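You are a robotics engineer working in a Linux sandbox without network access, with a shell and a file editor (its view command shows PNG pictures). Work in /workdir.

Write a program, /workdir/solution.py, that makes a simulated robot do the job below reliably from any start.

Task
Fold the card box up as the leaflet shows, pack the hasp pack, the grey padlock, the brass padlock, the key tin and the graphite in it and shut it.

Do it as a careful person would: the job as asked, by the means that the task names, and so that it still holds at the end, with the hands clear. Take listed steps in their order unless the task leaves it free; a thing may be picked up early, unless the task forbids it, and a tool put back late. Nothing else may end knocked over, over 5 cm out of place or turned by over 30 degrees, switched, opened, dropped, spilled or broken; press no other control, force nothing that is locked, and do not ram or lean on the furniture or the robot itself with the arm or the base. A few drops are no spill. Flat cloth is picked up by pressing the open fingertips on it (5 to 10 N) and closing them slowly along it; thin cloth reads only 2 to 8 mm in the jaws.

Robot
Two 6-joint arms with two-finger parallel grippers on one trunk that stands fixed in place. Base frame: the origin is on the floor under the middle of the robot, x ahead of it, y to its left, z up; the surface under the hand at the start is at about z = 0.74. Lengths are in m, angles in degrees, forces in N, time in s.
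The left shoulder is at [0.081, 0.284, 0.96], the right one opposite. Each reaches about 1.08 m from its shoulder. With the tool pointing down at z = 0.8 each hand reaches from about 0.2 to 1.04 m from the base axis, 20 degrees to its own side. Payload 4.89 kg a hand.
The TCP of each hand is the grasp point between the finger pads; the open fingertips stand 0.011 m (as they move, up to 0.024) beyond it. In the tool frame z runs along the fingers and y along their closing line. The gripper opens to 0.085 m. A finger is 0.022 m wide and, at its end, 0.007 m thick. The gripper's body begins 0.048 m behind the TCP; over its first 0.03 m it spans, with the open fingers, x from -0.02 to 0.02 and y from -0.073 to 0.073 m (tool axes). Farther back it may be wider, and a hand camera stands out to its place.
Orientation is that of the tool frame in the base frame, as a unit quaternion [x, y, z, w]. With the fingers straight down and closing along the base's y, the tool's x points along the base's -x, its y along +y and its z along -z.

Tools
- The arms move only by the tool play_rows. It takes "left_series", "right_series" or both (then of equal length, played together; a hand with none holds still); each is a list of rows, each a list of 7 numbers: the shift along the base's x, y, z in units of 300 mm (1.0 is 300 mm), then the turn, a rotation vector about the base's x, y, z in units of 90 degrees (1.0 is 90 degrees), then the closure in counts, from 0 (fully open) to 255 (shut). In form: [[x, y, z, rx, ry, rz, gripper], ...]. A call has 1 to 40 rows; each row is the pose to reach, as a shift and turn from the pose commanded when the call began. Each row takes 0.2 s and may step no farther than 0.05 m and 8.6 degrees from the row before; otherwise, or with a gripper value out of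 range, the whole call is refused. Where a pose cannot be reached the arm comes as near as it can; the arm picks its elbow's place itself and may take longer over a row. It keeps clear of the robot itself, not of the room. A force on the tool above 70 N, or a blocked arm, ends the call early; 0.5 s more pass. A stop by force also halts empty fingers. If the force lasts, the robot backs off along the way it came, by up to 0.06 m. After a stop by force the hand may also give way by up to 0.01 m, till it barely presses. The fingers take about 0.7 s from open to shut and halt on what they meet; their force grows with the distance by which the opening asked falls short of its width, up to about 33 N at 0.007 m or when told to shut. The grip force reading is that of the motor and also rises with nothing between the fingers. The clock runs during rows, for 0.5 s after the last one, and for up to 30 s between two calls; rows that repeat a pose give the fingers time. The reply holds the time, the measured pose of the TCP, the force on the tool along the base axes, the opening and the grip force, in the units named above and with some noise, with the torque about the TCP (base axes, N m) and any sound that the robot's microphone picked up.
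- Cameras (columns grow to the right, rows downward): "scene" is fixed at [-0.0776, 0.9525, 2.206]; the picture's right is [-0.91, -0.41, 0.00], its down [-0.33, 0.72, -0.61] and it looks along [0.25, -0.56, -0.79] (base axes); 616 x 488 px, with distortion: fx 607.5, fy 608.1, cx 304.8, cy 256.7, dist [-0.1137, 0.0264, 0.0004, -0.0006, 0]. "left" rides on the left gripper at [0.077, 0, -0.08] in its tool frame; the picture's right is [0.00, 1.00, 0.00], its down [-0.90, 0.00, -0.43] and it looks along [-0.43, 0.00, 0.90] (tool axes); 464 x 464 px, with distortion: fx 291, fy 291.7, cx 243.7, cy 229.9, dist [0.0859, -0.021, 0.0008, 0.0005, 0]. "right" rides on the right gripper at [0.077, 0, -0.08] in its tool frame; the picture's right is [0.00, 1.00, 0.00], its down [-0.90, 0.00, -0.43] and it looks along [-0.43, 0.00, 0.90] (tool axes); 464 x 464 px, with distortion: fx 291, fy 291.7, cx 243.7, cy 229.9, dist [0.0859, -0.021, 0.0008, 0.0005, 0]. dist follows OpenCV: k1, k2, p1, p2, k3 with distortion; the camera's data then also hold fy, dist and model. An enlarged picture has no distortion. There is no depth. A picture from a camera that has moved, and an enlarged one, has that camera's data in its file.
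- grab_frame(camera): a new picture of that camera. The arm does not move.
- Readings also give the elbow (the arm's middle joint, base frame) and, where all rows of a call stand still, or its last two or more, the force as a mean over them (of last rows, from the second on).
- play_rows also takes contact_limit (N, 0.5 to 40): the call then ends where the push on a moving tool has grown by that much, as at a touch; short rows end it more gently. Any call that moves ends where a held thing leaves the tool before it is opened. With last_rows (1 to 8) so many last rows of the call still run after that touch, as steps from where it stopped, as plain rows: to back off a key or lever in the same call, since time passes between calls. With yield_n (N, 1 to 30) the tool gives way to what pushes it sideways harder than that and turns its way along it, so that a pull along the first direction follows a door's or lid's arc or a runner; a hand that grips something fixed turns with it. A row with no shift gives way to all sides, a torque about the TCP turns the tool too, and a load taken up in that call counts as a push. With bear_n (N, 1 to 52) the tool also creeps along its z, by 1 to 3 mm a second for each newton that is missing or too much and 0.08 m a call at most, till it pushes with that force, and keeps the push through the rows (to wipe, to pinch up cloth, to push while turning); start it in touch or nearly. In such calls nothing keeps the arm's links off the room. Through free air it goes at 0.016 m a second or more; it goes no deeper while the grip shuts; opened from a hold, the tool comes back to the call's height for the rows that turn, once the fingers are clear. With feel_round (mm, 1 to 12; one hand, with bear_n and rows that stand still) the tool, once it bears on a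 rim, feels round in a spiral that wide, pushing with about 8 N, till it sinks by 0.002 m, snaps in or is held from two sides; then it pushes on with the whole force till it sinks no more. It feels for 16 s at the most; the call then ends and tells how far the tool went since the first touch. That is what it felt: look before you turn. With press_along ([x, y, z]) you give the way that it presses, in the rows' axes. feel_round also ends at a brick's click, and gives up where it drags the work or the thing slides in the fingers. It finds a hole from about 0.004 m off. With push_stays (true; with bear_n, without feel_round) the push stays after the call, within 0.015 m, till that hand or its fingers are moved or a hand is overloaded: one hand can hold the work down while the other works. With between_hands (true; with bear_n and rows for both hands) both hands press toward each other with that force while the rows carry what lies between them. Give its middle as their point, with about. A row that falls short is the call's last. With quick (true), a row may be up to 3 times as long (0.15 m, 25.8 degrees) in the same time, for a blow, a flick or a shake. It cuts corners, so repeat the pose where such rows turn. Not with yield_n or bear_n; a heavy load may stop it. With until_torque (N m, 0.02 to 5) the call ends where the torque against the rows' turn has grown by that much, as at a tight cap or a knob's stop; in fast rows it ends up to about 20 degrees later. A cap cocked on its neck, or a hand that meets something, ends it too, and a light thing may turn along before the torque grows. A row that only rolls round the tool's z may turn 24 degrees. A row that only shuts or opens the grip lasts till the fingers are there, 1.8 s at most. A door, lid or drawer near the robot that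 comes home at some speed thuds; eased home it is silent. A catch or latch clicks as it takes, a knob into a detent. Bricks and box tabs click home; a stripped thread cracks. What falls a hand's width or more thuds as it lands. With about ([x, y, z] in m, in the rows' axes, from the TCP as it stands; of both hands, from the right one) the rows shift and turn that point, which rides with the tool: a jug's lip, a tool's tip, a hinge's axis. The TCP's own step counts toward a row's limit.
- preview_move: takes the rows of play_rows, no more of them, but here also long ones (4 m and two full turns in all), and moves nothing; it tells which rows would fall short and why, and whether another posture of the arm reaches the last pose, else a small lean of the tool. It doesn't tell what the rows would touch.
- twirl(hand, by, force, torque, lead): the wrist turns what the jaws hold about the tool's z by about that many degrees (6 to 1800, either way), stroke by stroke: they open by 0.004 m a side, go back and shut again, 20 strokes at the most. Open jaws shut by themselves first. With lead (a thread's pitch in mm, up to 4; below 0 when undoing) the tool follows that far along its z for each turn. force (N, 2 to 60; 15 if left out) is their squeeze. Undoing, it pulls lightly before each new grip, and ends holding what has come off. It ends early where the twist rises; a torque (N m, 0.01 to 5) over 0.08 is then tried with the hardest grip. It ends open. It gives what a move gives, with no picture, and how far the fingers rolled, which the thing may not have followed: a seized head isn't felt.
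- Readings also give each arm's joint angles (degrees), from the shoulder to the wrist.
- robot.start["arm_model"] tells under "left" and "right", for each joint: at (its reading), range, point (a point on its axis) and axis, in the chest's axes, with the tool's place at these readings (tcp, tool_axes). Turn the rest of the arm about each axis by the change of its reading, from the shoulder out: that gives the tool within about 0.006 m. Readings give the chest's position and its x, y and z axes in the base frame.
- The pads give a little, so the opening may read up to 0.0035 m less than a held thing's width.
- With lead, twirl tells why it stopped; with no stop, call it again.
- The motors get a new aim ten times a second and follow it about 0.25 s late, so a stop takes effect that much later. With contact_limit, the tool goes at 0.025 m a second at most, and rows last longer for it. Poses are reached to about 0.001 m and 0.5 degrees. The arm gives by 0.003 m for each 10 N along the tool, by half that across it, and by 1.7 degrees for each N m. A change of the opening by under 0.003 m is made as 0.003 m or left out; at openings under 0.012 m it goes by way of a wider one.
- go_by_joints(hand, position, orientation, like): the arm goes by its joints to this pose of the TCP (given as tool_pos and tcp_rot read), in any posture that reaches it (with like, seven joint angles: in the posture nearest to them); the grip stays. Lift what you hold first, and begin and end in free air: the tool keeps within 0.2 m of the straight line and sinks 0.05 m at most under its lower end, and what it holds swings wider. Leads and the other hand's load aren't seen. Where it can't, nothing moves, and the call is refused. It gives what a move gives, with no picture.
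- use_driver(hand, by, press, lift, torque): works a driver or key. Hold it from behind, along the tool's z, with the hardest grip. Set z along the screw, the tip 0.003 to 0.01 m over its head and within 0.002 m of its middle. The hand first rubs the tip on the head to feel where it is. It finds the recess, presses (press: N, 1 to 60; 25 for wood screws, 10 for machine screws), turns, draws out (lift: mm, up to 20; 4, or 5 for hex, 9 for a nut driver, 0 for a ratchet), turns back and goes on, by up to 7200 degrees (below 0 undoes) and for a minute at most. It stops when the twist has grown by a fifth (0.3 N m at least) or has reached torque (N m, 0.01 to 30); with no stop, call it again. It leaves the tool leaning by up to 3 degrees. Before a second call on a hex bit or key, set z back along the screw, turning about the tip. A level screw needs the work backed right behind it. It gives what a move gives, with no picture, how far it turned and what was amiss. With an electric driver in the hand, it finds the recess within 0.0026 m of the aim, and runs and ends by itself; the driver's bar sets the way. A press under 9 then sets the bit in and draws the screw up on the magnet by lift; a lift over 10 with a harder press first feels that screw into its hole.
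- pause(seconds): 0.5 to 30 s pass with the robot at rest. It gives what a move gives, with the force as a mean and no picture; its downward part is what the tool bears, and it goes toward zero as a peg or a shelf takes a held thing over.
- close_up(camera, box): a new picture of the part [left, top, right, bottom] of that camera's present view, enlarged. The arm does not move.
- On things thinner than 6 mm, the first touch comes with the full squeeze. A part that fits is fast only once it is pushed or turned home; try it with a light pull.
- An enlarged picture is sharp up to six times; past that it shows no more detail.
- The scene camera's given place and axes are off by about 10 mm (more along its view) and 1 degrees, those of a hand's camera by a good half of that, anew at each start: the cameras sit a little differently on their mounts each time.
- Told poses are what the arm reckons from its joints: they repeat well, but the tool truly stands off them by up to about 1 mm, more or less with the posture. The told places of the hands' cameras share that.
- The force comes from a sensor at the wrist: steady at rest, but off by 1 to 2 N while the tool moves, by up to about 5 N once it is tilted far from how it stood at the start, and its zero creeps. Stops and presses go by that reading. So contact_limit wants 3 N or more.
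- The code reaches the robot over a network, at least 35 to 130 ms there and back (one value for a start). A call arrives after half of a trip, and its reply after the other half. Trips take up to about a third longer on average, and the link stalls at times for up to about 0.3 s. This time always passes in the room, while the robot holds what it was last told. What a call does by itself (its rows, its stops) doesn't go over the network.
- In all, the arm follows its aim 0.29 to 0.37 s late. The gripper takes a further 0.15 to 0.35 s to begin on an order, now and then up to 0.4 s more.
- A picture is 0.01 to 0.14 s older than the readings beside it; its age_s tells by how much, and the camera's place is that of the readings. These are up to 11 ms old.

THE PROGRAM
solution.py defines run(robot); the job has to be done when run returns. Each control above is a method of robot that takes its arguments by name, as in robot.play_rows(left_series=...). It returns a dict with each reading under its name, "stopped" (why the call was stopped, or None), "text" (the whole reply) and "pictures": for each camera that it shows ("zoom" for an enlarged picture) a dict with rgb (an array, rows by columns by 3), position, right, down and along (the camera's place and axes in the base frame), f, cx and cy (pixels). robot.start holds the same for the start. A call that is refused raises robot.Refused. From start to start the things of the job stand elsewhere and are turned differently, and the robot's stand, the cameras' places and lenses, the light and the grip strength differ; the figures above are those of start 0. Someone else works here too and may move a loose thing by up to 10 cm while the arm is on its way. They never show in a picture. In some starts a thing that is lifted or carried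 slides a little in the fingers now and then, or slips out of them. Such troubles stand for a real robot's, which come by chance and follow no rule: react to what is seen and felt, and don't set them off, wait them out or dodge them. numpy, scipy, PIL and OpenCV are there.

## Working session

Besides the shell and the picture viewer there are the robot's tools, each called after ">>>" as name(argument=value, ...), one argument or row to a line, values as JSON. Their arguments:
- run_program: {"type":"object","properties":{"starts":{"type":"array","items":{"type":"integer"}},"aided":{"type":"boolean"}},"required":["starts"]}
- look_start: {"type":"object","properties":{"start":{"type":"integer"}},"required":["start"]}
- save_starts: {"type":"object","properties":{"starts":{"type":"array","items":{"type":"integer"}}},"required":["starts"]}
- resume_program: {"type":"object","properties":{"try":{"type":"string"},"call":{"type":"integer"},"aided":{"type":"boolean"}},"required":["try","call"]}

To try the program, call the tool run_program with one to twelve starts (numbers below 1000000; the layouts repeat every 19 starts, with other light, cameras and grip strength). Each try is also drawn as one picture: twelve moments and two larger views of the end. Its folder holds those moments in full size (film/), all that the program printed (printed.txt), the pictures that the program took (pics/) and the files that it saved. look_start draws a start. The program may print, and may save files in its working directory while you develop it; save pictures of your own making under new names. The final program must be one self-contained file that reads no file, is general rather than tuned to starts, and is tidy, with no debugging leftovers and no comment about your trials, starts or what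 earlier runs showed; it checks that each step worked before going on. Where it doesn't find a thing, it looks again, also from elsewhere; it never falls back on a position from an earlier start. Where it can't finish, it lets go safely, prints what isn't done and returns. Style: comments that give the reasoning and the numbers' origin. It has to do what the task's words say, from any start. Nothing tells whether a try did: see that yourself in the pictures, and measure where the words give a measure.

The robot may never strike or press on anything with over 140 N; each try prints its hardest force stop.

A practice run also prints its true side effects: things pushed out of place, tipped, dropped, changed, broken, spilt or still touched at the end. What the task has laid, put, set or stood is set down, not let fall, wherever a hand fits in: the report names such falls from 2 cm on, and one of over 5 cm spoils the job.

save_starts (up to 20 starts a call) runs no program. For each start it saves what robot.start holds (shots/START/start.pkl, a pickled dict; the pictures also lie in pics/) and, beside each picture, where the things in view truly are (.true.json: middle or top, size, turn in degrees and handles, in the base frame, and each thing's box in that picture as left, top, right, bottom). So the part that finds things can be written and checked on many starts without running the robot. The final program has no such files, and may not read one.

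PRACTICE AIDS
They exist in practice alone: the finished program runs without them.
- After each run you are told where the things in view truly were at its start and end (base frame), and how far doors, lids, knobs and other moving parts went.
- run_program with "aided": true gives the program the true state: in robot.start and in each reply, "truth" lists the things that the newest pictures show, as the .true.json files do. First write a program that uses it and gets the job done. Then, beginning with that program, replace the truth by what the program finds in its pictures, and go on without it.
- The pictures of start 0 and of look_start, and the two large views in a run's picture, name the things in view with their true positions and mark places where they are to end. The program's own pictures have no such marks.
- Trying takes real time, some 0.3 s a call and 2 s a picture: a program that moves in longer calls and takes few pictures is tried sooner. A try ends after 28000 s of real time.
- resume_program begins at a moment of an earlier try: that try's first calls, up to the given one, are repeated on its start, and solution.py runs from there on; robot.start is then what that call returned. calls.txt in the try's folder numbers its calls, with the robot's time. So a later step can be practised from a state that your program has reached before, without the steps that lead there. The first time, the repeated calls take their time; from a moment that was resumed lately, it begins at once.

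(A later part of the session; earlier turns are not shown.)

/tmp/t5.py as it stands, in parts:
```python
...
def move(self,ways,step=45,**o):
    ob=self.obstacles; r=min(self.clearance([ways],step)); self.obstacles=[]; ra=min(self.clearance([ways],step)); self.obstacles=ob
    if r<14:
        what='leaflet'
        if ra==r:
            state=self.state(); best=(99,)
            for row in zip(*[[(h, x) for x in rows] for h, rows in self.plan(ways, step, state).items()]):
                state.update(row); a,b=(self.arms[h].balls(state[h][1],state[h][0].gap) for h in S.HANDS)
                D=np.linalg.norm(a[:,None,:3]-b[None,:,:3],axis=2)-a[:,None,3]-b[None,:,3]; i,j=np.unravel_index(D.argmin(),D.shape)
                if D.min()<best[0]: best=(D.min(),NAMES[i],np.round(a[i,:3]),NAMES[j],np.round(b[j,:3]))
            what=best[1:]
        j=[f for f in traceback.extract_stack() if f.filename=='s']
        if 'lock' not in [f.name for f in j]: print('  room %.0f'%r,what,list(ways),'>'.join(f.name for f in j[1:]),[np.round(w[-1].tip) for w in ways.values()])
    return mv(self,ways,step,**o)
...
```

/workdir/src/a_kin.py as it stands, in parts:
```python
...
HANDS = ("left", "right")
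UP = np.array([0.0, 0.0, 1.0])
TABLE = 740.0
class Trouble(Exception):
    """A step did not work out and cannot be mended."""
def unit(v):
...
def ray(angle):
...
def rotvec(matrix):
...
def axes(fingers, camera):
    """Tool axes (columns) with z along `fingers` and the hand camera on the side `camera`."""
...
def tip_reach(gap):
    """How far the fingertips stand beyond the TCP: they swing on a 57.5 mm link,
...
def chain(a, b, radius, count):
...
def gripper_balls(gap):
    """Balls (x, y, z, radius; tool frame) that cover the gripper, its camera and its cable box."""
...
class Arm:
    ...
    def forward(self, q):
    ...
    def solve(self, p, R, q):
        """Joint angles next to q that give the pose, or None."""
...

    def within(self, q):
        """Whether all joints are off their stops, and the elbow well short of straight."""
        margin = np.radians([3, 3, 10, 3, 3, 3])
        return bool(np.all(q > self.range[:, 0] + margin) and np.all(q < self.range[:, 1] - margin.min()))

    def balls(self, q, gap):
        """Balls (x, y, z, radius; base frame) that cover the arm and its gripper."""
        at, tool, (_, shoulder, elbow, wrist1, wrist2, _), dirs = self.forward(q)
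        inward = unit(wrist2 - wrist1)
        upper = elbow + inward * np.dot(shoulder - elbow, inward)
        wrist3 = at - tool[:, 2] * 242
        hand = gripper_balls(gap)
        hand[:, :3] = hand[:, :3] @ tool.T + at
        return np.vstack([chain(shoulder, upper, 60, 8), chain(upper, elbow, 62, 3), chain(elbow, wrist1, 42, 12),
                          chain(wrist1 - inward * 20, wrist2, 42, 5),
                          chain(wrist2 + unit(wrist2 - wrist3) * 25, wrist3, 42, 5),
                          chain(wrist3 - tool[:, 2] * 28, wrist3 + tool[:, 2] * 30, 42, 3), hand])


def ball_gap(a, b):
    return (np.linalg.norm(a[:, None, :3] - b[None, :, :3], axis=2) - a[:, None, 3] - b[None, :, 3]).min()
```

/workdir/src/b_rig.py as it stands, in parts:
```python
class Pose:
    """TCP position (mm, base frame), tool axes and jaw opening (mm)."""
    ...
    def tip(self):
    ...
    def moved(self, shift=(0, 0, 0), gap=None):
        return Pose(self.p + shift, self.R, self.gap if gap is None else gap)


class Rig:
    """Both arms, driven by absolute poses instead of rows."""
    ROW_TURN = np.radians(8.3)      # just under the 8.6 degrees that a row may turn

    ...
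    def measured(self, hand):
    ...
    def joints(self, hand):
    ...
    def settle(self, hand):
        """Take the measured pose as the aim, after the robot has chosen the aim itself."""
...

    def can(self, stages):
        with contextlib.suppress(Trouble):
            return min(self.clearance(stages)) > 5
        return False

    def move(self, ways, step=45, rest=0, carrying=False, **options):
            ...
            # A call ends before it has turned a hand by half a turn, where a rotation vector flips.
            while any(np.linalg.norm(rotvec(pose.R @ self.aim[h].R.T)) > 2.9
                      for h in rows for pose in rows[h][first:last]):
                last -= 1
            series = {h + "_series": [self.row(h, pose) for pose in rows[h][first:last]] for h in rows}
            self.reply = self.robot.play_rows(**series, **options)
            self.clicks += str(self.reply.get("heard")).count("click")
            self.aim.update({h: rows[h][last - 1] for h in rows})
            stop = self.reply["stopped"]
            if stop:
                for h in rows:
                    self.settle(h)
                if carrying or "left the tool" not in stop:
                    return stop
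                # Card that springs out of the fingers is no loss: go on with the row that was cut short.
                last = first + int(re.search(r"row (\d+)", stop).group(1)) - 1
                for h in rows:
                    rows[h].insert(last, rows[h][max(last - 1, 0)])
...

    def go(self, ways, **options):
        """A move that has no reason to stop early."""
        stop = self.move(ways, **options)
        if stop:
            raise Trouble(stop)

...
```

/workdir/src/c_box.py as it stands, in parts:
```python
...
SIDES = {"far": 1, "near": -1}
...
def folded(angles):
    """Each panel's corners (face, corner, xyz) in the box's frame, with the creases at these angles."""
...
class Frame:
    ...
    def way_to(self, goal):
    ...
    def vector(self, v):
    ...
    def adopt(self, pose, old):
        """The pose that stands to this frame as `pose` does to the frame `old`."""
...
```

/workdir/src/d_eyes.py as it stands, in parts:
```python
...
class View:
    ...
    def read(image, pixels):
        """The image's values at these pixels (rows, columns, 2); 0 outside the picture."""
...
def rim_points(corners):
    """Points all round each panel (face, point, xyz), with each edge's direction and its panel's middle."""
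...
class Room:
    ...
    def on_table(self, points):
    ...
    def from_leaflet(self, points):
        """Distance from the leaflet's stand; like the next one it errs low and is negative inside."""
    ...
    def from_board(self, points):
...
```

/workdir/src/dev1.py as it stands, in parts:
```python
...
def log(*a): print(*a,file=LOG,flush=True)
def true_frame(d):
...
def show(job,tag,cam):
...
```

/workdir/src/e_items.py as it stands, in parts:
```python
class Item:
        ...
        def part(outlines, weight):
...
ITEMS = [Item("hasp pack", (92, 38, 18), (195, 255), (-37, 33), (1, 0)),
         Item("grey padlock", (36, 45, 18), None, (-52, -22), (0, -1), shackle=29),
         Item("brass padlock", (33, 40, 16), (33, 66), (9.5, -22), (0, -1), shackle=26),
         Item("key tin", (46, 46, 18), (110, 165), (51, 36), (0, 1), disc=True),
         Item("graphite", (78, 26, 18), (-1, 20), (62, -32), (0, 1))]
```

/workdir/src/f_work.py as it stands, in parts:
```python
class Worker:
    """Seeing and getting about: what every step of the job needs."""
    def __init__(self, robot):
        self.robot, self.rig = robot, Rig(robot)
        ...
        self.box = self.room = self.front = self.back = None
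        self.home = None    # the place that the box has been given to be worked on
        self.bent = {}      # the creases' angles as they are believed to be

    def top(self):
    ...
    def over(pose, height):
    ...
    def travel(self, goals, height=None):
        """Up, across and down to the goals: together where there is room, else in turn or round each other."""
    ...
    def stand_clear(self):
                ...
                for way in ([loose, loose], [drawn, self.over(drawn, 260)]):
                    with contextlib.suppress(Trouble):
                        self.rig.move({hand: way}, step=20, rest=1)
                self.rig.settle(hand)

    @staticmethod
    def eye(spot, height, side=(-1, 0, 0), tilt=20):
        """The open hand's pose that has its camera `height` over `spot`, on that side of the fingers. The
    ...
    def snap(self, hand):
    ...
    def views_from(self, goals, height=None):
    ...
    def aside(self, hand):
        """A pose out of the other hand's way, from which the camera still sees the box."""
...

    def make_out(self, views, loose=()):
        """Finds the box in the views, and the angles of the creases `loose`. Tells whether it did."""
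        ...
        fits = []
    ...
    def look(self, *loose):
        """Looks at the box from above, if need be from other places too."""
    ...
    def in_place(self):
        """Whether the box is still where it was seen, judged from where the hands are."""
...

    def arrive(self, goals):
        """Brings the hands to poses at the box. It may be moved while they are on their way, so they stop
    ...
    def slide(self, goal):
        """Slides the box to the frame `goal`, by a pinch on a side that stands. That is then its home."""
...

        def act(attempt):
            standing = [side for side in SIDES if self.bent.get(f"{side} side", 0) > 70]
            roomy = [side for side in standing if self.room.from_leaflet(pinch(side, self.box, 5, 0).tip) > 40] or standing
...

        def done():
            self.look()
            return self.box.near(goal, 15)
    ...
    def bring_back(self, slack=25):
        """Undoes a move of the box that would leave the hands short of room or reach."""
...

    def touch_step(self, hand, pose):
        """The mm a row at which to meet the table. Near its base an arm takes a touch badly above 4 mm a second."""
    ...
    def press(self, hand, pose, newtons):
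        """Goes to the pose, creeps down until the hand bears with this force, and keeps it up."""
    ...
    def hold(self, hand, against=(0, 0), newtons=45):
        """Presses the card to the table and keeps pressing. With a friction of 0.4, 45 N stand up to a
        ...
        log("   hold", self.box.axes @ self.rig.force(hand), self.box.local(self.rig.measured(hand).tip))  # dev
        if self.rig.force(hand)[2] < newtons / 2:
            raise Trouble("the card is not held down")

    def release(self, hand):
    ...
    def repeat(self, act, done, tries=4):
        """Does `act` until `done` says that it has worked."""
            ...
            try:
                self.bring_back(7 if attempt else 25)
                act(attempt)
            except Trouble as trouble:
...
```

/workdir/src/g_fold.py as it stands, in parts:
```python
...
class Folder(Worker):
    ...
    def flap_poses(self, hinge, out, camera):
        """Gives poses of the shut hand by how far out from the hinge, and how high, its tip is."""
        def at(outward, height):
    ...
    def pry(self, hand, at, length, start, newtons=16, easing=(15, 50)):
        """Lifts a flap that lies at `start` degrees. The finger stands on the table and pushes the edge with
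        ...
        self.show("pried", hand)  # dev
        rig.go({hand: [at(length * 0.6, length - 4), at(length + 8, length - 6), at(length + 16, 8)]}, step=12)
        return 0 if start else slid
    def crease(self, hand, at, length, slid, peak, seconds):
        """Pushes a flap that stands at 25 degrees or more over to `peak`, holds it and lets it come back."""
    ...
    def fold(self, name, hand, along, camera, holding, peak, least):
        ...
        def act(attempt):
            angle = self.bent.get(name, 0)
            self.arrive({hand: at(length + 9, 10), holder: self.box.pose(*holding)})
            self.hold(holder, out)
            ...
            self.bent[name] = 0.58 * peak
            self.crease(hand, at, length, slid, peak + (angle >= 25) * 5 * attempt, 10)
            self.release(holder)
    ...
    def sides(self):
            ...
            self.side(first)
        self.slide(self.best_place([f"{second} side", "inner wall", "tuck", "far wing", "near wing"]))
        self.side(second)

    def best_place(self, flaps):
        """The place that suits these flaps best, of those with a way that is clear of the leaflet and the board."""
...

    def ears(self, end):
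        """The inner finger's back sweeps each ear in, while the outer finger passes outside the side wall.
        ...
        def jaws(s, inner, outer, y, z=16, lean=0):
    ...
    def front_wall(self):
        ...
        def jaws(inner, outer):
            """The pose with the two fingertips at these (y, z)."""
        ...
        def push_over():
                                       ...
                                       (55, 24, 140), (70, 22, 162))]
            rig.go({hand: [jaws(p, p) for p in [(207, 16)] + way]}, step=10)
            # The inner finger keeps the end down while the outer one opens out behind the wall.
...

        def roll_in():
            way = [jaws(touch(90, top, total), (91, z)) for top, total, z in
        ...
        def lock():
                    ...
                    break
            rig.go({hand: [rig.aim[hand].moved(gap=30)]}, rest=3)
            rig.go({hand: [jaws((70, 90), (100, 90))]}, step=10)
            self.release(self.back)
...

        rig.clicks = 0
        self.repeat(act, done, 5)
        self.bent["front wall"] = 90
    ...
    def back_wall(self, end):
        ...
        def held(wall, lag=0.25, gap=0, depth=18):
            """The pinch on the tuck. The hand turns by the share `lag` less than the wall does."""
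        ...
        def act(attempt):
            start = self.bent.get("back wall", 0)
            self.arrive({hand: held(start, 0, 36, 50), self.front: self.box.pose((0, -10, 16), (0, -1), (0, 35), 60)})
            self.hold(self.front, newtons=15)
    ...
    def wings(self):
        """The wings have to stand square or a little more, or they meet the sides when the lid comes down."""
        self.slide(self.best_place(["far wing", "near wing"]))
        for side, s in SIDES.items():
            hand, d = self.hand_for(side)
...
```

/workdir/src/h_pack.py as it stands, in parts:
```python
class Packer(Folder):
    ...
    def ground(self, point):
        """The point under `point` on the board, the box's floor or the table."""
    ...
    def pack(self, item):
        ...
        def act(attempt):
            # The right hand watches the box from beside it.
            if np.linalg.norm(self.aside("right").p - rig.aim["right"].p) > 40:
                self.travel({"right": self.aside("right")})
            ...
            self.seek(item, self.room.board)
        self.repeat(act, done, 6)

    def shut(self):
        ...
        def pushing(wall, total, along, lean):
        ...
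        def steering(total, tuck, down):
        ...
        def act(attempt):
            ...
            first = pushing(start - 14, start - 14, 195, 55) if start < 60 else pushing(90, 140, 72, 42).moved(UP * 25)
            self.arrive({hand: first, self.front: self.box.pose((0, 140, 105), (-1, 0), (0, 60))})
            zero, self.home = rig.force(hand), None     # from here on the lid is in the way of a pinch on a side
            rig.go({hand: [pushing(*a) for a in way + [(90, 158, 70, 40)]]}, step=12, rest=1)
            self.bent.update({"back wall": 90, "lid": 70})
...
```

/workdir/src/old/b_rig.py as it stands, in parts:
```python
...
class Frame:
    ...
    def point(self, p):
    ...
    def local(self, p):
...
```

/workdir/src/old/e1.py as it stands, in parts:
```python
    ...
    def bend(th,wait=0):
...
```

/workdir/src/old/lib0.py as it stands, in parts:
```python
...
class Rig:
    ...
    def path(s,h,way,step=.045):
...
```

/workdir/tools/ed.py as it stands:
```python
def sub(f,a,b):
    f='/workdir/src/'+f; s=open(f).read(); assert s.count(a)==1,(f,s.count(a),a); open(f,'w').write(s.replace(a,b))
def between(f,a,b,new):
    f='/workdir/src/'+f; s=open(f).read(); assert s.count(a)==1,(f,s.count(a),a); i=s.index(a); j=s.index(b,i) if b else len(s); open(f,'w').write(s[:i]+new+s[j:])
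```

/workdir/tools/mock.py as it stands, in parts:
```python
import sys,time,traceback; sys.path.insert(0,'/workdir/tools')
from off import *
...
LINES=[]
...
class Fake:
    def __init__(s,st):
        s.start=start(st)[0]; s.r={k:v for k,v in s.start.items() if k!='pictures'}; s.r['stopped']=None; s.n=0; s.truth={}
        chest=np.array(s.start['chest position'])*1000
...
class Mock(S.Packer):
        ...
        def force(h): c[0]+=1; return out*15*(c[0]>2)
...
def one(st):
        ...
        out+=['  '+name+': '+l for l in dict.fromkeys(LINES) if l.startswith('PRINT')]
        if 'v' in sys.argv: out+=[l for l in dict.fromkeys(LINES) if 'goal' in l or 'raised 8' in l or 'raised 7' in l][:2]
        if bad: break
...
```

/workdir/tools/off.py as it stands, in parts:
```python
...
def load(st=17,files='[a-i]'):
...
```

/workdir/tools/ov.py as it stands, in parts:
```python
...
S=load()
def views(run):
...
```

```bash
cd /workdir
cp -r src /tmp/src_ctx6 && python3 - <<'EOF'
import sys; sys.path.insert(0,'/workdir/tools')
from ed import *
# ---- kinematics
between('a_kin.py','    def within(self, q):','    def balls(self, q, gap):','''    def within(self, q, spare=0):
        """Whether all joints are off their stops, and by `spare` degrees more. The elbow has to stay well short
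        of straight, and the robot stops it 4 degrees early when it folds."""
        low, high = np.radians([np.add([3, 3, 10 + 10 * spare, 3, 3, 3], spare), np.add([3, 3, 4.5, 3, 3, 3], spare)])
        return bool(np.all(q > self.range[:, 0] + low) and np.all(q < self.range[:, 1] - high))

''')
between('a_kin.py','        """Balls (x, y, z, radius; base frame) that cover the arm','def ball_gap','''        """Balls (x, y, z, radius; base frame) that cover the arm and its gripper. Those of the upper arm
        take in the 16 mm that the robot keeps free round it."""
        at, tool, (_, shoulder, elbow, wrist1, wrist2, _), dirs = self.forward(q)
        inward = unit(wrist2 - wrist1)
        upper = elbow + inward * np.dot(shoulder - elbow, inward)
        wrist3 = at - tool[:, 2] * 242
        return np.vstack([chain(shoulder, upper, 76, 8), chain(upper, elbow, 76, 3), chain(elbow, wrist1, 42, 12),
                          chain(wrist1 - inward * 20, wrist2, 42, 5),
                          chain(wrist2 + unit(wrist2 - wrist3) * 25, wrist3, 42, 5),
                          chain(wrist3 - tool[:, 2] * 28, wrist3 + tool[:, 2] * 30, 42, 3), Pose(at, tool, gap).balls()])


''')
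sub('b_rig.py','''        return Pose(self.p + shift, self.R, self.gap if gap is None else gap)
''','''        return Pose(self.p + shift, self.R, self.gap if gap is None else gap)

    def balls(self):
        balls = gripper_balls(self.gap)
        return np.column_stack([balls[:, :3] @ self.R.T + self.p, balls[:, 3]])
''')
sub('b_rig.py','''    def can(self, stages):''','''    def room_for(self, poses):
        """The same for one pose of each hand; -50 if an arm cannot take its pose with something to spare."""
        balls = []
        for hand, pose in poses.items():
            arm = self.arms[hand]
            q = arm.solve(pose.p, pose.R, self.joints(hand))
            if q is None or not arm.within(np.r_[q[:5], np.angle(np.exp(1j * q[5]))], 1.5):
                return -50
            balls.append(arm.balls(q, pose.gap))
        return min(ball_gap(*balls), *(room(part) for room in self.obstacles for part in balls))

    def can(self, stages):''')
sub('b_rig.py','''            stop = self.reply["stopped"]
''','''            stop = self.reply["stopped"] or self.shortfall(rows)
''')
sub('b_rig.py','''    def go(self, ways, **options):''','''    def shortfall(self, hands):
        """An arm that cannot reach a pose is not stopped; only the reply's text tells of it."""
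        for hand in hands:
            if f"{hand} hand out of reach" in self.reply["text"]:
                log("   !! short", hand, self.measured(hand).p - self.aim[hand].p, re.findall(r"out of reach.*", self.reply["text"])[0][45:150])  # dev
                if np.linalg.norm(self.measured(hand).p - self.aim[hand].p) > 3:
                    return f"the {hand} arm fell short"
        return None

    def go(self, ways, **options):''')
# ---- worker
sub('f_work.py','''        self.home = None    # the place that the box has been given to be worked on
''','')
between('f_work.py','    def arrive(self, goals):','    def touch_step(','''    def arrive(self, goals, *later):
        """Brings the hands to poses at the box, with room for the poses that come `later`. The box may be moved
        while they are on their way, so they stop just over it for a glance, and look afresh if that leaves a doubt."""
        planned, still = self.box, False
        for doubts in range(5):
            if len(goals) == 2:
                self.make_room([{**goals, **change} for change in ({}, *later)], planned)
            poses = {hand: self.box.adopt(pose, planned) for hand, pose in goals.items()}
            self.travel(self.both({hand: self.over(pose, max(self.top() + 22, 45)) for hand, pose in poses.items()}))
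            if still or self.in_place():
                return self.rig.go({hand: [pose] for hand, pose in poses.items()}, step=5, contact_limit=10)
            before = self.box
            self.look()
            still = doubts and self.box.near(before, 3)
        raise Trouble("the box does not stay in its place")

    def hand_for(self, side):
        """The hand that works a flap on this side, and which way along the box's y its arm is. The left arm
        cannot reach all of the far side, and the near side lies too close to the right arm's base."""
        hand = "right" if side == "far" else "left"
        return hand, 1 if hand == self.front else -1

    def pinch(self, side, box, gap=34, height=25):
        hand, d = self.hand_for(side)
        return {hand: box.pose((SIDES[side] * 102.5, 0, height), (0, d), gap=gap)}

    def handles(self, box):
        """The sides that stand and that a hand could pinch, if the box were at this place."""
        return [side for side in SIDES if self.bent.get(f"{side} side", 0) > 70 and self.bent.get("lid", 0) < 30
                and self.rig.room_for(self.both(self.pinch(side, box))) > 4]

    def best_place(self, stances, planned):
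        """The place that best suits the stances, which are given for the box at the place `planned`, and a side
        to slide it there by. None if it had better stay."""
        room, now, handles = self.room, self.box, self.handles(self.box)
        rim = rim_points(folded(self.bent))[0][0, ::3]
        balls = np.vstack([pose.balls() for stance in stances for pose in stance.values()])
        middles, radii = planned.local(balls[:, :3]), balls[:, 3]
        low = [(hand, planned.local(pose.tip)) for stance in stances for hand, pose in stance.items()
               if pose.tip[2] < TABLE + 12]

        def free(box):
            return min(room.from_leaflet(box.point(rim)).min() - 6, room.from_board(box.point(rim)).min())

        def lack(box):
            """The mm that are missing between things, or between the table's edge and what has to be on it."""
            hands, standing = box.point(middles), box.point([tip for _, tip in low] + [(-101, 89, 0), (-101, -89, 0)])
            return np.maximum([12 - free(box), 15 - room.on_table(standing).min(),
                               *(10 - (gap(hands) - radii).min() for gap in (room.from_leaflet, room.from_board))], 0).sum()

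        def squeeze(box):
            """The same for the arms, down at the box and over it."""
            return max(0, *(9 - self.rig.room_for(self.both({hand: box.adopt(pose, planned).moved(UP * up)
                                                             for hand, pose in stance.items()}))
                            for stance in stances for up in (0, 70)))

        def off(box):
            """Squarely before the robot, and a little to the right, both arms reach every part. A hard touch
            nearer than 345 mm to its base can set an arm shaking."""
            near = [345 - np.linalg.norm(box.point(tip)[:2] - self.rig.arms[hand].base) for hand, tip in low]
            return np.abs(box.point((0, -77, 0))[:2] - (500, -235)) @ (0.3, 0.15) + 90 * abs(box.axes[1, 0]) + max([0] + near)

        # Each mm that is missing costs 10, and a slide has to gain 40.
        best, limit = None, 10 * (lack(now) + squeeze(now)) + off(now) - 40
        if not handles or limit < 10:
            return None
        square = np.degrees(np.angle(np.exp(1j * (np.pi / (-2 if now.mirrored else 2) - now.heading))))
        places = [now.moved(x - now.origin[0], y - now.origin[1], square + degrees)
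                  for x in range(400, 581, 10) for y in range(-380, -19, 20) for degrees in range(-20, 21, 4)]
        for cost, place in sorted(((10 * lack(place) + off(place), place) for place in places), key=lambda pair: pair[0]):
            if cost >= limit:
                break
            if min(map(free, now.way_to(place))) >= min(free(now) - 1, 5):
                cost += 10 * squeeze(place)
                sides = cost < limit and [side for side in self.handles(place) if side in handles]
                if sides:
                    best, limit = (place, sides[0]), cost
        log("   goal", best and (best[0].origin[:2], round(np.degrees(best[0].heading)), best[1], (best[0].origin - now.origin)[:2]), "lack", round(lack(now)), round(squeeze(now)), round(off(now)), "->", round(limit))  # dev
        return best

    def make_room(self, stances, planned):
        """Slides the box, by a pinch on a side, if the hands would be short of room or reach where it is."""
        for _ in range(3):
            choice = self.best_place(stances, planned)
            if choice is None:
                return
            goal, side = choice
            hand = self.hand_for(side)[0]
            self.arrive(self.pinch(side, self.box))
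            self.rig.go({hand: [self.pinch(side, self.box, 0)[hand]]}, rest=1)
            self.rig.go({hand: [self.pinch(side, box, 0, 25.5)[hand] for box in self.box.way_to(goal)]}, step=15, rest=1)
            self.box = goal
            self.rig.go({hand: [self.pinch(side, goal)[hand]]}, rest=2)
            self.look()
            if self.box.near(goal, 6):
                return

''')
sub('f_work.py','''    def make_out(self, views, loose=()):''','''    def both(self, poses):
        return {hand: poses.get(hand) or self.aside(hand) for hand in HANDS}

    def make_out(self, views, loose=()):''')
sub('f_work.py','''                self.bring_back(7 if attempt else 25)
''','')
sub('f_work.py','''        if self.rig.force(hand)[2] < newtons / 2:
            raise Trouble("the card is not held down")
''','''        for _ in range(4):
            if self.rig.force(hand)[2] > 0.7 * newtons:
                return
            self.press(hand, self.rig.aim[hand], newtons)
        raise Trouble("the card is not held down")
''')
# ---- folder
sub('g_fold.py','at(length + 8, length - 6), at(length + 16, 8)]','at(length + 8, length - 6), at(length + 12, 8)]')
sub('g_fold.py','''self.arrive({hand: at(length + 9, 10), holder: self.box.pose(*holding)})''','''self.arrive({hand: at(length + 9, 10), holder: self.box.pose(*holding)},
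                        {hand: at(length + 12, 0)}, {hand: at(-25, 25)})''')
sub('g_fold.py','peak + (angle >= 25) * 5 * attempt, 10)','peak + 5 * (angle > least - 20), 10)')
between('g_fold.py','''        self.slide(self.best_place([f"{second} side"''','    def ears(self, end):','''        self.side(second)

''')
between('g_fold.py','''        def act(attempt):
            todo = {name''','''        def done():
            self.look(*names)''','''        def fold_in(name, s):
            # Folding the side has splayed the ear, by up to 30 degrees.
            outside = np.abs(folded({**self.bent, name: -30})[name][..., 0]).max() + self.STEP[0]
            self.arrive({hand: jaws(s, outside, outside, 126),
                         holder: self.box.pose((0, -60 if e > 0 else 35, 10), (0, -e), (0, -20 * e), 60)},
                        {hand: jaws(s, 64, 116, 72)})
            self.hold(holder)
            # Leaning outward, the finger meets the ear low down. A push high up would tip the side
            # in instead, and the ear would jam on the card under it.
            self.rig.go({hand: [jaws(s, *a) for a in ((100, 118, 132, 10, 6), (75, 118, 122, 10, 6))]}, step=12, rest=2)
            self.show("ear mid", hand)  # dev
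            self.rig.go({hand: [jaws(s, *a) for a in ((66, 118, 104, 13, 3), (64, 116, 72))]}, step=12)
            self.rig.go({hand: [jaws(s, 77, 104, 66)]}, rest=3)
            self.rig.go({hand: [jaws(s, 77, 104, 48)]}, step=8, rest=1)
            self.show("ear peak", hand)  # dev
            self.rig.go({hand: [jaws(s, *a) for a in ((77, 104, 70), (66, 116, 76), (66, 116, 104), (66, 116, 112, 75))]}, step=14)
            self.bent[name] = 83
            self.release(holder)

        def act(attempt):
            for name, s in names.items():
                if self.bent[name] < 65:
                    fold_in(name, s)

''')
sub('g_fold.py','''        self.slide(self.best_place(["far wing", "near wing"]))
''','')
sub('g_fold.py','''self.front: self.box.pose((0, -10, 16), (0, -1), (0, 35), 60)})''','''self.front: self.box.pose((0, -10, 16), (0, -1), (0, 35), 60)},
                        {hand: held(0, 0)}, {hand: held(80, 0.45)})''')
sub('h_pack.py','''            zero, self.home = rig.force(hand), None     # from here on the lid is in the way of a pinch on a side
''','''            zero = rig.force(hand)
''')
sub('h_pack.py','''self.front: self.box.pose((0, 140, 105), (-1, 0), (0, 60))})''','''self.front: self.box.pose((0, 140, 105), (-1, 0), (0, 60))},
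                        {hand: pushing(90, 170, 70, 40), self.front: steering(169, 104, 17)})''')
sub('h_pack.py','''            # The right hand watches the box from beside it.
''','''            self.make_room([{"left": self.box.pose((*item.place, 12), (0, self.hand_for("near")[1]), gap=50)}], self.box)
            # The right hand watches the box from beside it.
''')
s=open('/workdir/tools/mock.py').read()
s=s.replace("s.r['stopped']=None;","s.r['stopped']=None; s.r['text']='';").replace("if 'goal' in l or 'raised 8' in l or 'raised 7' in l][:2]","if 'goal' in l or 'raised 8' in l or 'raised 7' in l][:5]").replace("out+=[l for l in dict.fromkeys(LINES) if 'goal'","out+=[name[:22]+l for l in dict.fromkeys(LINES) if 'goal'")
open('/workdir/tools/mock.py','w').write(s)
EOF
time OMP_NUM_THREADS=1 python3 tools/mock.py v 14 0 10 6
```

```text
0 clock 684 calls 274 pics 96 cpu 10 minR {'left': 506, 'right': 319} 
fold the sides up   goal (array([ 410., -160.]), 90, 'near', array([-28.4,  34.9])) lack 27 18 45 -> 27 
fold the back ears in   goal (array([ 450., -140.]), 86, 'far', array([40., 20.])) lack 0 59 27 -> 26 
fold the wings in   goal (array([ 430., -180.]), 90, 'far', array([-20., -40.])) lack 22 21 26 -> 24 
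fold the wings in   goal (array([ 470., -140.]), 90, 'far', array([40., 40.])) lack 0 41 24 -> 12
14 clock 672 calls 269 pics 92 cpu 10 minR {'left': 523, 'right': 349} 
fold the sides up   goal None lack 1 0 46 -> 13 
fold the front ears in   goal None lack 1 0 46 -> 13 
fold the front ears in   goal (array([ 490., -340.]), -82, 'far', array([  65.5, -129.1])) lack 1 59 46 -> 23 
fold the back ears in   goal (array([ 450., -320.]), -90, 'far', array([-40.,  20.])) lack 16 15 23 -> 16 
fold the back wall up   [340s #140] raised 88 FL [0. 0. 0.] FR [ 0.  0. 45.]  
fold the wings in   goal (array([ 430., -320.]), -90, 'far', array([-20.,   0.])) lack 14 13 16 -> 22 
raise the lid   [475s #188] raised 88 FL [0. 0. 0.] FR [ 0.  0. 45.] 
6 clock 639 calls 261 pics 86 cpu 8 minR {'left': 626, 'right': 339} 
  find the blank: PRINT survey 170 no free way was found for the arms 
fold the sides up   goal (array([ 500., -240.]), 90, 'far', array([34.5, 24.8])) lack 0 0 95 -> 12 
fold the wings in   goal (array([ 500., -160.]), 90, 'far', array([ 0., 80.])) lack 0 59 12 -> 0
10 clock 679 calls 276 pics 96 cpu 9 minR {'left': 570, 'right': 346} 
fold the sides up   goal (array([ 460., -200.]), 90, 'near', array([28.4,  1.6])) lack 4 0 38 -> 18 
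fold the back ears in   goal (array([ 480., -140.]), 86, 'far', array([20., 60.])) lack 0 59 18 -> 17 
fold the wings in   goal (array([ 450., -180.]), 90, 'far', array([-30., -40.])) lack 22 21 17 -> 18 
fold the wings in   goal (array([ 490., -160.]), 90, 'far', array([40., 20.])) lack 0 26 18 -> 3
real	0m19.898s
user	0m37.325s
sys	0m0.197s
```

```bash
cd /workdir && sed -i 's/if r<14:/if r<4:/' /tmp/t5.py && (time OMP_NUM_THREADS=1 python3 tools/mock.py) 2>&1 | cut -c1-170
```

```text
1 clock 631 calls 257 pics 84 cpu 6 minR {'left': 574, 'right': 344}
0 clock 684 calls 274 pics 96 cpu 9 minR {'left': 506, 'right': 319}
2 clock 636 calls 256 pics 84 cpu 6 minR {'left': 563, 'right': 360}
3 clock 632 calls 254 pics 84 cpu 6 minR {'left': 563, 'right': 360}
4 clock 633 calls 257 pics 84 cpu 7 minR {'left': 574, 'right': 344}
5 clock 650 calls 264 pics 88 cpu 8 minR {'left': 608, 'right': 426}
6 clock 639 calls 261 pics 86 cpu 8 minR {'left': 626, 'right': 339} 
  find the blank: PRINT survey 170 no free way was found for the arms
7 clock 635 calls 257 pics 84 cpu 7 minR {'left': 563, 'right': 360}
8 clock 638 calls 261 pics 88 cpu 8 minR {'left': 608, 'right': 367}
9 clock 636 calls 257 pics 84 cpu 7 minR {'left': 574, 'right': 344}
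10 clock 679 calls 276 pics 96 cpu 10 minR {'left': 570, 'right': 346}
11 clock 651 calls 262 pics 88 cpu 8 minR {'left': 541, 'right': 324}
12 clock 648 calls 263 pics 88 cpu 8 minR {'left': 563, 'right': 353}
13 clock 631 calls 256 pics 84 cpu 7 minR {'left': 563, 'right': 360}
15 clock 646 calls 263 pics 88 cpu 8 minR {'left': 591, 'right': 372}
14 clock 672 calls 269 pics 92 cpu 10 minR {'left': 523, 'right': 349}
16 clock 676 calls 276 pics 96 cpu 9 minR {'left': 563, 'right': 319}
17 clock 631 calls 256 pics 84 cpu 7 minR {'left': 580, 'right': 353}
18 clock 640 calls 261 pics 88 cpu 9 minR {'left': 612, 'right': 343}

real	1m18.599s
user	2m26.102s
sys	0m0.192s
```

```bash
cd /workdir && python3 - <<'EOF'
import sys; sys.path.insert(0,'/workdir/tools')
from ed import *
sub('f_work.py','''                with contextlib.suppress(Trouble):
                    close += self.views_from({
                        hand: self.eye(self.box.point((0, -77 + e * away, 0)), height, self.box.vector((0, e * side, 0)), tilt)
                        for hand, e in ((self.front, 1), (self.back, -1))}, 290)
''','''                goals = {hand: self.eye(self.box.point((0, -77 + e * away, 0)), height, self.box.vector((0, e * side, 0)), tilt)
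                         for hand, e in ((self.front, 1), (self.back, -1))}
                try:
                    close += self.views_from(goals, 290)
                except Trouble:
                    for hand in HANDS:
                        with contextlib.suppress(Trouble):
                            self.travel(self.both({hand: goals[hand]}), 290)
                            close.append(self.snap(hand))
''')
EOF
python3 tools/lg.py 047_start6 3 3 30 q; echo; python3 tools/lg.py 048_start6 3 3 60 q | cut -c1-140
```

```text
== 3 lock the front wall #90 171s real 255
   push 24.4 40.5 slid -2.3 [-1.7 24.7  6.6]
   [190s #101] pried FL [-0.6  4.8  7.7] FR [-3.3 -7.3 43. ]
   [206s #105] rolled FL [ 0.9 -0.6  3.5] FR [-3.2 -5.6 43.4]
   [218s #112] press 40 clicks 0 [57.8 84.2 43.4] FL [0.5 0.7 2. ] FR [-14.7  -2.1  39.3]
   [223s #115] press 46 clicks 0 [58.1 83.7 42.9] FL [ 0.6 -0.8  2.2] FR [-14.2  -3.7  44.9]
   [228s #118] press 52 clicks 0 [59.1 83.8 42.8] FL [ 0.8 -0.1  2.5] FR [-14.5  -2.4  52.6]
   [238s #124] true at [ 1.4 -5.5] -0.4 iw=93 fw=26
   [241s #127] true at [0.9 0.8] -0.2
   [256s #137] true at [1.2 0.4] -0.1
   [264s #143] true at [0.9 0.6] -0.1
   [272s #149] true at [0.8 0.5] -0.1
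   [297s #157] rolled FL [-0.1 -1.2  1.9] FR [-2.8 -4.5 44. ]
   [310s #164] press 40 clicks 0 [58.5 84.2 41.6] FL [-0.2  0.2 -0.1] FR [-12.4   0.3  39. ]
   [314s #167] press 46 clicks 0 [59.4 84.2 41.3] FL [ 0.8  0.1 -0. ] FR [-10.8  -0.6  46.7]
   [319s #170] press 52 clicks 0 [60.3 84.3 41.5] FL [ 0.9 -0.1 -0. ] FR [-11.9  -0.9  51.9]
   [328s #176] true at [ 0.9 -9. ] 0.0 fw=10
   [332s #179] true at [ 0.9 -0.9] 0.0
   [347s #189] true at [ 1.  -0.8] -0.2
   [355s #195] true at [ 0.9 -0.5] -0.2
   [363s #201] true at [ 0.8 -0.8] -0.2
   [387s #209] rolled FL [-0.  -0.4  3. ] FR [-3.  -5.6 43.5]
   [400s #216] press 40 clicks 0 [58.7 84.7 43.4] FL [0.1 0.3 0. ] FR [-12.9   0.8  39.3]
   [405s #219] press 46 clicks 0 [59.3 84.7 43.2] FL [ 0.3  0.2 -0.1] FR [-14.    0.9  45. ]
   [410s #222] press 52 clicks 0 [59.7 84.6 43.1] FL [ 0.3 -0.   0.1] FR [-12.4   0.5  52. ]
   [422s #231] true at [ 0.9 -9.6] -0.2 rs=80
   [425s #234] true at [ 0.7 -0.9] -0.1
   [440s #244] true at [ 0.8 -1.2] -0.2
   [448s #250] true at [ 0.8 -1.3] -0.2
   [456s #256] true at [ 0.6 -1.1] -0.1

== 3 lock the front wall #91 172s real 1
   [183s #100] gap 0 tip [202.5   4. ] FL [-0.4  0.3  0.4] FR [-3.5 -4.8 44.1] lbe=-13 ls=87 rbe=-12 rs=87 rfe=82
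   [186s #102] gap 0 tip [202.6  -0.2] FL [-2.2  0.6  4.5] FR [-3.3 -4.8 43.6]
   [188s #104] gap 0 tip [195.9  -0. ] FL [-2.6 23.8  6.5] FR [-2.9 -6.8 43.4]
   push 23.8 40.5 slid -2.1 [-2.6 23.8  6.5]
   [191s #106] pried FL [-1.7  4.8  8.7] FR [-3.2 -7.6 43.3] iw=75 wt=10 lfe=81
   [192s #108] gap 0 tip [172.8  48. ] FL [-0.6 -0.2 -0.2] FR [-3.3 -7.1 43.4] iw=35 wt=0
   [194s #110] gap 0 tip [201.5  46. ] FL [-0.1 -0.6  0.1] FR [-3.3 -7.2 43.7]
   [195s #112] gap 0 tip [209.9   8. ] FL [-0.2  0.1  0.4] FR [-3.6 -6.4 44.3]
   [197s #114] gap 0 tip [207.7  15.5] FL [0.3 0.3 0. ] FR [-2.5 -6.1 43.6]
   [198s #116] gap 0 tip [196.6  19.7] FL [-0.6  6.5  3.7] FR [-2.9 -6.  43.6] iw=40
   [199s #118] gap 0 tip [182.5  33.2] FL [1.1 2.8 1. ] FR [-3.2 -6.  43.6] iw=54 wt=5 fw=2
   [200s #120] gap 0 tip [167.8  45.4] FL [1.  2.9 0.7] FR [-3.1 -5.5 43.6] iw=63 wt=8 fw=8
   [202s #122] gap 0 tip [150.3  55.1] FL [ 0.8  3.2 -0.4] FR [-2.9 -5.5 43.9] iw=69 wt=10 fw=17
   [203s #124] gap 0 tip [132.6  61.1] FL [-0.7  4.   0.7] FR [-3.2 -5.8 43.8] iw=76 fw=27
   [204s #126] gap 0 tip [98.5 72.3] FL [-0.7  3.3  1.7] FR [-2.8 -5.6 43.5] iw=72 rfe=84 fw=56 ls=85 rs=85
   [205s #128] gap 0 tip [78.6 67.5] FL [-1.1  2.2  3.5] FR [-3.2 -5.5 43.8] iw=78 rfe=86 fw=71
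   [207s #130] gap 56 tip [102.  65.] FL [-0.5  0.3  3.8] FR [-3.5 -5.8 43.6] iw=76 fw=76
   [209s #132] gap 56 tip [98.8 54.4] FL [-0.7 -0.1  4.3] FR [-3.6 -6.  43.8] iw=73
   [210s #134] gap 41 tip [89.4 52.8] FL [ 1.1 -0.2  5.2] FR [-3.1 -5.2 43.7]
   [212s #136] gap 44 tip [72.5 47.5] FL [-0.2  1.7  4.5] FR [-2.8 -4.9 43.6] rfe=91 iw=78 fw=91
   [214s #138] gap 42 tip [72.5 41.3] FL [0.8 0.8 4.7] FR [-2.6 -4.7 43.4] iw=92
   [215s #140] gap 36 tip [74.7 33.8] FL [ 0.3 -0.4  5.6] FR [-2.7 -4.7 43.4] iw=110
   [217s #142] gap 28 tip [76.8 30.5] FL [-2.8  0.   8.1] FR [-2.7 -5.2 43.3] wt=14 iw=122
   STOP stopped in row 2 (left hand): the held thing left the tool
   STOP stopped in row 2 (left hand): the held thing left the tool
   [221s #146] gap 24 tip [78.8 25.1] FL [ 0.4 -4.   5.3] FR [-2.9 -4.3 43.7] wt=20 iw=127 rs=86 ls=86
   [223s #148] gap 18 tip [81.5 24.1] FL [-1.6 -5.   9. ] FR [-2.7 -4.1 43.5] wt=34 iw=125
   [224s #150] gap 13 tip [84.5 21. ] FL [-1.6  2.7 11.8] FR [-3.1 -5.2 43.4] wt=50 iw=122 lfe=90
   [224s #151] rolled FL [-1.6  2.7 11.8] FR [-3.1 -5.2 43.4]
   !! room 6
   STOP stopped in row 8 (left hand): the held thing left the tool
   [236s #158] gap 9 tip [85.3 19.4] FL [ 1.9  1.6 -0.3] FR [-2.7 -3.9 24.1] wt=70 iw=110 ls=88 rs=88
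   HEARD click, click
   [239s #161] gap 11 tip [84.6 19.9] FL [ 0.5  0.8 -0.7] FR [-6.4 -5.1 37.4] wt=91 iw=89
   [239s #162] press 40 clicks 2 [60.9 82.9 51. ] FL [ 0.5  0.8 -0.7] FR [-6.4 -5.1 37.4]
   [241s #164] gap 30 tip [84.8 20. ] FL [-0.1  0.2 -0.2] FR [-5.1 -5.7 38.9] wt=95 iw=86
   [243s #166] gap 30 tip [85.1 93.8] FL [-0.1  0.2 -0.5] FR [-4.5 -5.4 39. ]
   [249s #170] true at [-1.5 -0.1] 0.6
DONE 249.1 128
```

```bash
cd /workdir && python3 - <<'EOF'
import sys; sys.path.insert(0,'/workdir/tools')
from ed import *
between('g_fold.py','''            rig.go({hand: [jaws(p, p) for p in [(207, 16)] + way]}, step=10)''','''        def roll_in():''','''            rig.go({hand: [jaws(p, p) for p in [(205, 16)] + way]}, step=7, rest=5)
            # The inner finger keeps the end down while the outer one opens out, well round the wall. The jaws
            # follow up to 0.75 s later than the arm, so they get a head start and the arm goes slowly.
            tip = way[-1] - (4, 0)
            rig.go({hand: [jaws(tip, tip + (12, -1))]}, step=2, rest=2)
            rig.go({hand: [jaws(tip, (140, 62))]}, step=2.5, rest=2)
            rig.go({hand: [jaws(tip, outer) for outer in ((138, 30), (118, 30), (102.9, 38))]}, step=4, rest=2)

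''')
between('g_fold.py','''            rig.go({hand: [rig.aim[hand].moved(gap=30)]}, rest=3)
''','''        rig.clicks = 0
''','''
        def act(attempt):
            wall, _, inner = (self.bent.get(name, 0) for name in creases)
            holding = {self.back: self.box.pose((0, -60, 10), (0, -1), (0, -12), 60)}
            rolled = wall + inner > 75
            if rolled and wall < 40:
                # The inner wall has taken all of the bend, so the wall is raised by its own edge.
                edge = self.flap_poses((0, 89), (0, 1), (-1, 0))
                self.arrive({hand: edge(66, 10), **holding})
                self.hold(self.back, (0, 1))
                self.crease(hand, edge, 53, self.pry(hand, edge, 57, wall) if wall < 25 else 0, 89, 10)
                self.release(self.back)
                return
            if wall >= 80:
                # It is wedged in place, but its tabs are not home.
                self.arrive({hand: jaws((64, 16), (98, 16))})
                rig.go({hand: [jaws((79.5, 16), (90.5, 16))]}, step=3, rest=2)
            else:
                # A wall that has been rolled before leans half open, and is taken between the fingers.
                outer = np.array([102 + 49 * np.cos(np.radians(wall)), 28])
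                self.arrive({hand: jaws(outer + (-66, 50), outer) if rolled else at(61, 10), **holding},
                            {hand: at(64, 0)}, {hand: jaws((72, 67), (138, 30))}, {hand: jaws((56, 60), (91, 36))})
                self.hold(self.back, (0, 1))
                zero = rig.force(hand)
                if rolled:
                    rig.go({hand: [jaws((56, 72), (102.9, 38))]}, step=4, rest=1)
                else:
                    # Whichever crease yields first takes all of the bend. A hard push makes it the outermost.
                    if inner < 25:
                        self.pry(hand, at, 52, inner, 23, (45, 82))
                    push_over()
                roll_in()
                # The doubled wall pushes back with 12 N or more, one that has got away with 3 N.
                missed = np.linalg.norm(rig.force(hand) - zero) < 6
                self.release(self.back)
            if wall >= 80 or not missed:
                lock()
            rig.go({hand: [rig.aim[hand].moved(gap=30)]}, rest=3)
            rig.go({hand: [jaws((70, 90), (100, 90))]}, step=10)
            self.release(self.back)

        def done():
            self.bent.update(zip(creases, (90, 92, 88)))
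            self.look("front wall")
            if self.bent["front wall"] < 80:
                self.bent.update({"wall top": 10, "inner wall": 90})
                self.look("front wall", "inner wall")
                return False
            return rig.clicks

''')
sub('g_fold.py','self.repeat(act, done, 5)','self.repeat(act, done, 6)')
EOF
cat > /tmp/t6.py <<'EOF'
import sys; sys.path.insert(0,'/workdir/tools')
from ov import *
G=S.Rig.move.__globals__; G['log']=lambda *a:None
for run,pairs in (('047_start6',[(123,124),(175,176),(230,231)]),('048_start6',[(169,170)])):
  k,get=views(run)
  for a,b in pairs:
    (v1,B,bent,t1),(v2,_,_,t2)=get(a),get(b); t={**t1,**t2}
    W=S.Worker.__new__(S.Worker); W.compare=lambda:None; W.box,W.bent=B,{**bent,'front wall':90,'wall top':92,'inner wall':88}
    T=S.true_frame(t); print(run,a,[round(t['card box '+n]['now']) if 'card box '+n in t else None for n in ('front wall','wall top','inner wall')])
    print('  ',W.make_out([v1,v2],('front wall',)),round(W.bent['front wall']),W.box.local(T.origin)[:2])
    W.bent.update({'wall top':10,'inner wall':90})
    print('  ',W.make_out([v1,v2],('front wall','inner wall')),round(W.bent['front wall']),round(W.bent['inner wall']),W.box.local(T.origin)[:2])
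# flat wall cases
for run in ('047_start6','047_start0','047_start10'):
    k,get=views(run); n=pickle.load(open(f'/workdir/runs/{run}/state3.pkl','rb'))['call']
    (v1,B,bent,t1),(v2,_,_,t2)=get(n-1),get(n); t={**t1,**t2}; T=S.true_frame(t)
    W=S.Worker.__new__(S.Worker); W.compare=lambda:None; W.box,W.bent=B,{**bent,'front wall':90,'wall top':92,'inner wall':88}
    print(run,'flat',W.make_out([v1,v2],('front wall',)),round(W.bent['front wall']),W.box.local(T.origin)[:2])
    W.bent.update({'wall top':10,'inner wall':90})
    print('  ',W.make_out([v1,v2],('front wall','inner wall')),round(W.bent['front wall']),round(W.bent['inner wall']),W.box.local(T.origin)[:2])
EOF
python3 /tmp/t6.py
```

```text
047_start6 123 [26, 2, 93]
   True 6 [ 1.4 -5.5]
   True 23 88 [ 0.4 -0.1]
047_start6 175 [10, 1, 93]
   True 8 [ 0.9 -9. ]
   True 9 83 [ 0.6 -0.7]
047_start6 230 [10, 1, 93]
   True 8 [ 0.9 -9.6]
   True 10 109 [ 0.9 -1.4]
048_start6 169 [89, 94, 86]
   True 88 [-1.5 -0.1]
   True 88 171 [-1.3 -0. ]
047_start6 flat True 10 [-0.1  0.6]
   True -1 -11 [-0.2  0.6]
047_start0 flat True 9 [-0.6 -0.3]
   True 2 -18 [-0.6 -0.3]
047_start10 flat True 10 [0.2 0.2]
   True 0 -12 [0.2 0.2]
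```

```bash
cd /workdir && cat > src/hook_drag.py <<'EOF'
def HOOK(job,k):
    rig=job.rig
    job.travel({"right": job.aside("right")})
    def truth():
        job.travel({'left':job.eye(job.ground(job.room.board)+(-70,0,0),260,(-1,0,0),0)},170); job.snap('left')
        return {i.name:(np.array(job.robot.truth[i.name]['centre'])*1000,job.robot.truth[i.name]['yaw']) for i in ITEMS}
    truth(); T=truth()
    for rep,(N,gap) in enumerate(((6,0),(6,14))):
        for item in ITEMS:
            c,yaw=T[item.name]; a=np.radians(yaw+(90 if item.shackle else 0)); long=np.array([*ray(a),0])
            foot=np.array([*(c[:2]-long[:2]*item.shackle/2),751.])
            d=unit(np.array([*(foot[:2]-job.room.board),0]))*(12 if rep==0 else -12)
            R=min((axes(-UP,s*long) for s in (1,-1)),key=lambda R:np.linalg.norm(rotvec(R.T@rig.aim['left'].R)))
            top=Pose(foot+UP*item.height-R[:,2]*tip_reach(gap),R,gap)
            job.travel({'left':top.moved(UP*8)},70)
            stop=rig.move({'left':[top.moved(-UP*6)]},step=1,contact_limit=4)
            h=rig.measured('left').tip[2]-751
            job.press('left',rig.aim['left'],N)
            f0=rig.force('left')
            rig.go({'left':[rig.aim['left'].moved(d)]},step=3,bear_n=N,press_along=[0,0,-1]); rig.settle('left')
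            log(item.name,'touch',round(h,1),f0,rig.force('left'),'drag',d)
            job.release('left')
        T2=truth()
        for n in T: log('   ',n,T2[n][0]-T[n][0],T2[n][1]-T[n][1])
        T=T2
    raise Trouble('end')
EOF
python3 tools/build.py resume=047_start16:9 hook=src/hook_drag.py
```

```text
resume 047_start16 call 251
1770 lines
```

>>> resume_program(
  try="047_start16",
  call=251,
  aided=true,
)

```text
start 16: the program ran to its end; ended at 651 s after 62 calls; force stops 0; side effects: none; picture: runs/051_start16/film.png
truly, at the start (base frame, m): card box middle [0.388, -0.232, 0.741], turned 175.0 degrees; hasp pack middle [0.597, 0.198, 0.76], turned -81.0 degrees; card box inside top [0.388, -0.234, 0.743], turned 175.0 degrees; grey padlock middle [0.525, 0.108, 0.76], turned -81.0 degrees; brass padlock middle [0.509, 0.194, 0.759], turned -81.0 degrees; key tin middle [0.646, 0.102, 0.76], turned -81.0 degrees; graphite middle [0.667, 0.202, 0.76], turned -81.0 degrees; box leaflet middle [0.742, -0.242, 0.873], turned -94.0 degrees; card box left side middle [0.514, -0.243, 0.741], turned to 0.0 degrees (shut 90.0, open 0.0); card box left back ear middle [0.504, -0.356, 0.741], turned to 0.0 degrees (shut 90.0, open 0.0); card box left front ear middle [0.524, -0.129, 0.741], turned to -0.0 degrees (shut 90.0, open 0.0); shed set board middle [0.591, 0.159, 0.745], turned -81.0 degrees; card box left lid wing middle [0.484, -0.467, 0.741], turned to 0.0 degrees (shut 90.0, open 0.0); card box back wall middle [0.378, -0.346, 0.741], turned to -0.0 degrees (shut 90.0, open 0.0); card box front wall middle [0.398, -0.119, 0.741], turned to -0.0 degrees (shut 90.0, open 0.0); card box wall top middle [0.401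, -0.091, 0.741], turned to -0.0 degrees (shut 90.0, open 0.0)
truly, at the end (base frame, m): card box middle [0.51, -0.16, 0.741], turned 168.0 degrees; hasp pack middle [0.632, 0.207, 0.76], turned -81.0 degrees; card box inside top [0.51, -0.162, 0.743], turned 168.0 degrees; grey padlock middle [0.525, 0.107, 0.76], turned -81.0 degrees; brass padlock middle [0.509, 0.194, 0.759], turned -81.0 degrees; key tin middle [0.645, 0.103, 0.76], turned -81.0 degrees; graphite middle [0.667, 0.202, 0.76], turned -81.0 degrees; card box lid flap middle [0.458, -0.407, 0.899], turned to 64.2 degrees (shut 90.0, open 0.0); card box left lid wing middle [0.566, -0.358, 0.843], turned to 95.5 degrees (shut 90.0, open 0.0); card box lid middle [0.471, -0.348, 0.826], turned to -0.1 degrees (shut 90.0, open 0.0); shed set board middle [0.591, 0.159, 0.745], turned -81.0 degrees; card box right lid wing middle [0.379, -0.319, 0.843], turned to 93.4 degrees (shut 90.0, open 0.0); card box wall top middle [0.528, -0.076, 0.79], turned to 91.5 degrees (shut 90.0, open 0.0); card box left back ear middle [0.565, -0.261, 0.766], turned to 85.3 degrees (shut 90.0, open 0.0); card box front wall middle [0.529, -0.073, 0.766], turned to 89.4 degrees (shut 90.0, open 0.0); card box back wall middle [0.488, -0.266, 0.757], turned to 39.4 degrees (shut 90.0, open 0.0)
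truly, parts that move: card box left side turns from 90 (shut) to 0 (open) degrees: 0 at the start, 0 to 146.5 on the way, 89.3 at the end; card box left back ear turns from 90 (shut) to 0 (open) degrees: 0 at the start, -27.9 to 155.2 on the way, 85.3 at the end; card box left front ear turns from 90 (shut) to 0 (open) degrees: -0 at the start, -27.9 to 152.9 on the way, 89.6 at the end; card box left lid wing turns from 90 (shut) to 0 (open) degrees: 0 at the start, 0 to 159.9 on the way, 95.5 at the end; card box back wall turns from 90 (shut) to 0 (open) degrees: -0 at the start, -0.2 to 90.5 on the way, 39.4 at the end; card box front wall turns from 90 (shut) to 0 (open) degrees: -0 at the start, -0 to 90.5 on the way, 89.4 at the end; card box wall top turns from 90 (shut) to 0 (open) degrees: -0 at the start, -0 to 95 on the way, 91.5 at the end; card box lid turns from 90 (shut) to 0 (open) degrees: 0 at the start, -4 to 0.2 on the way, -0.1 at the end
```

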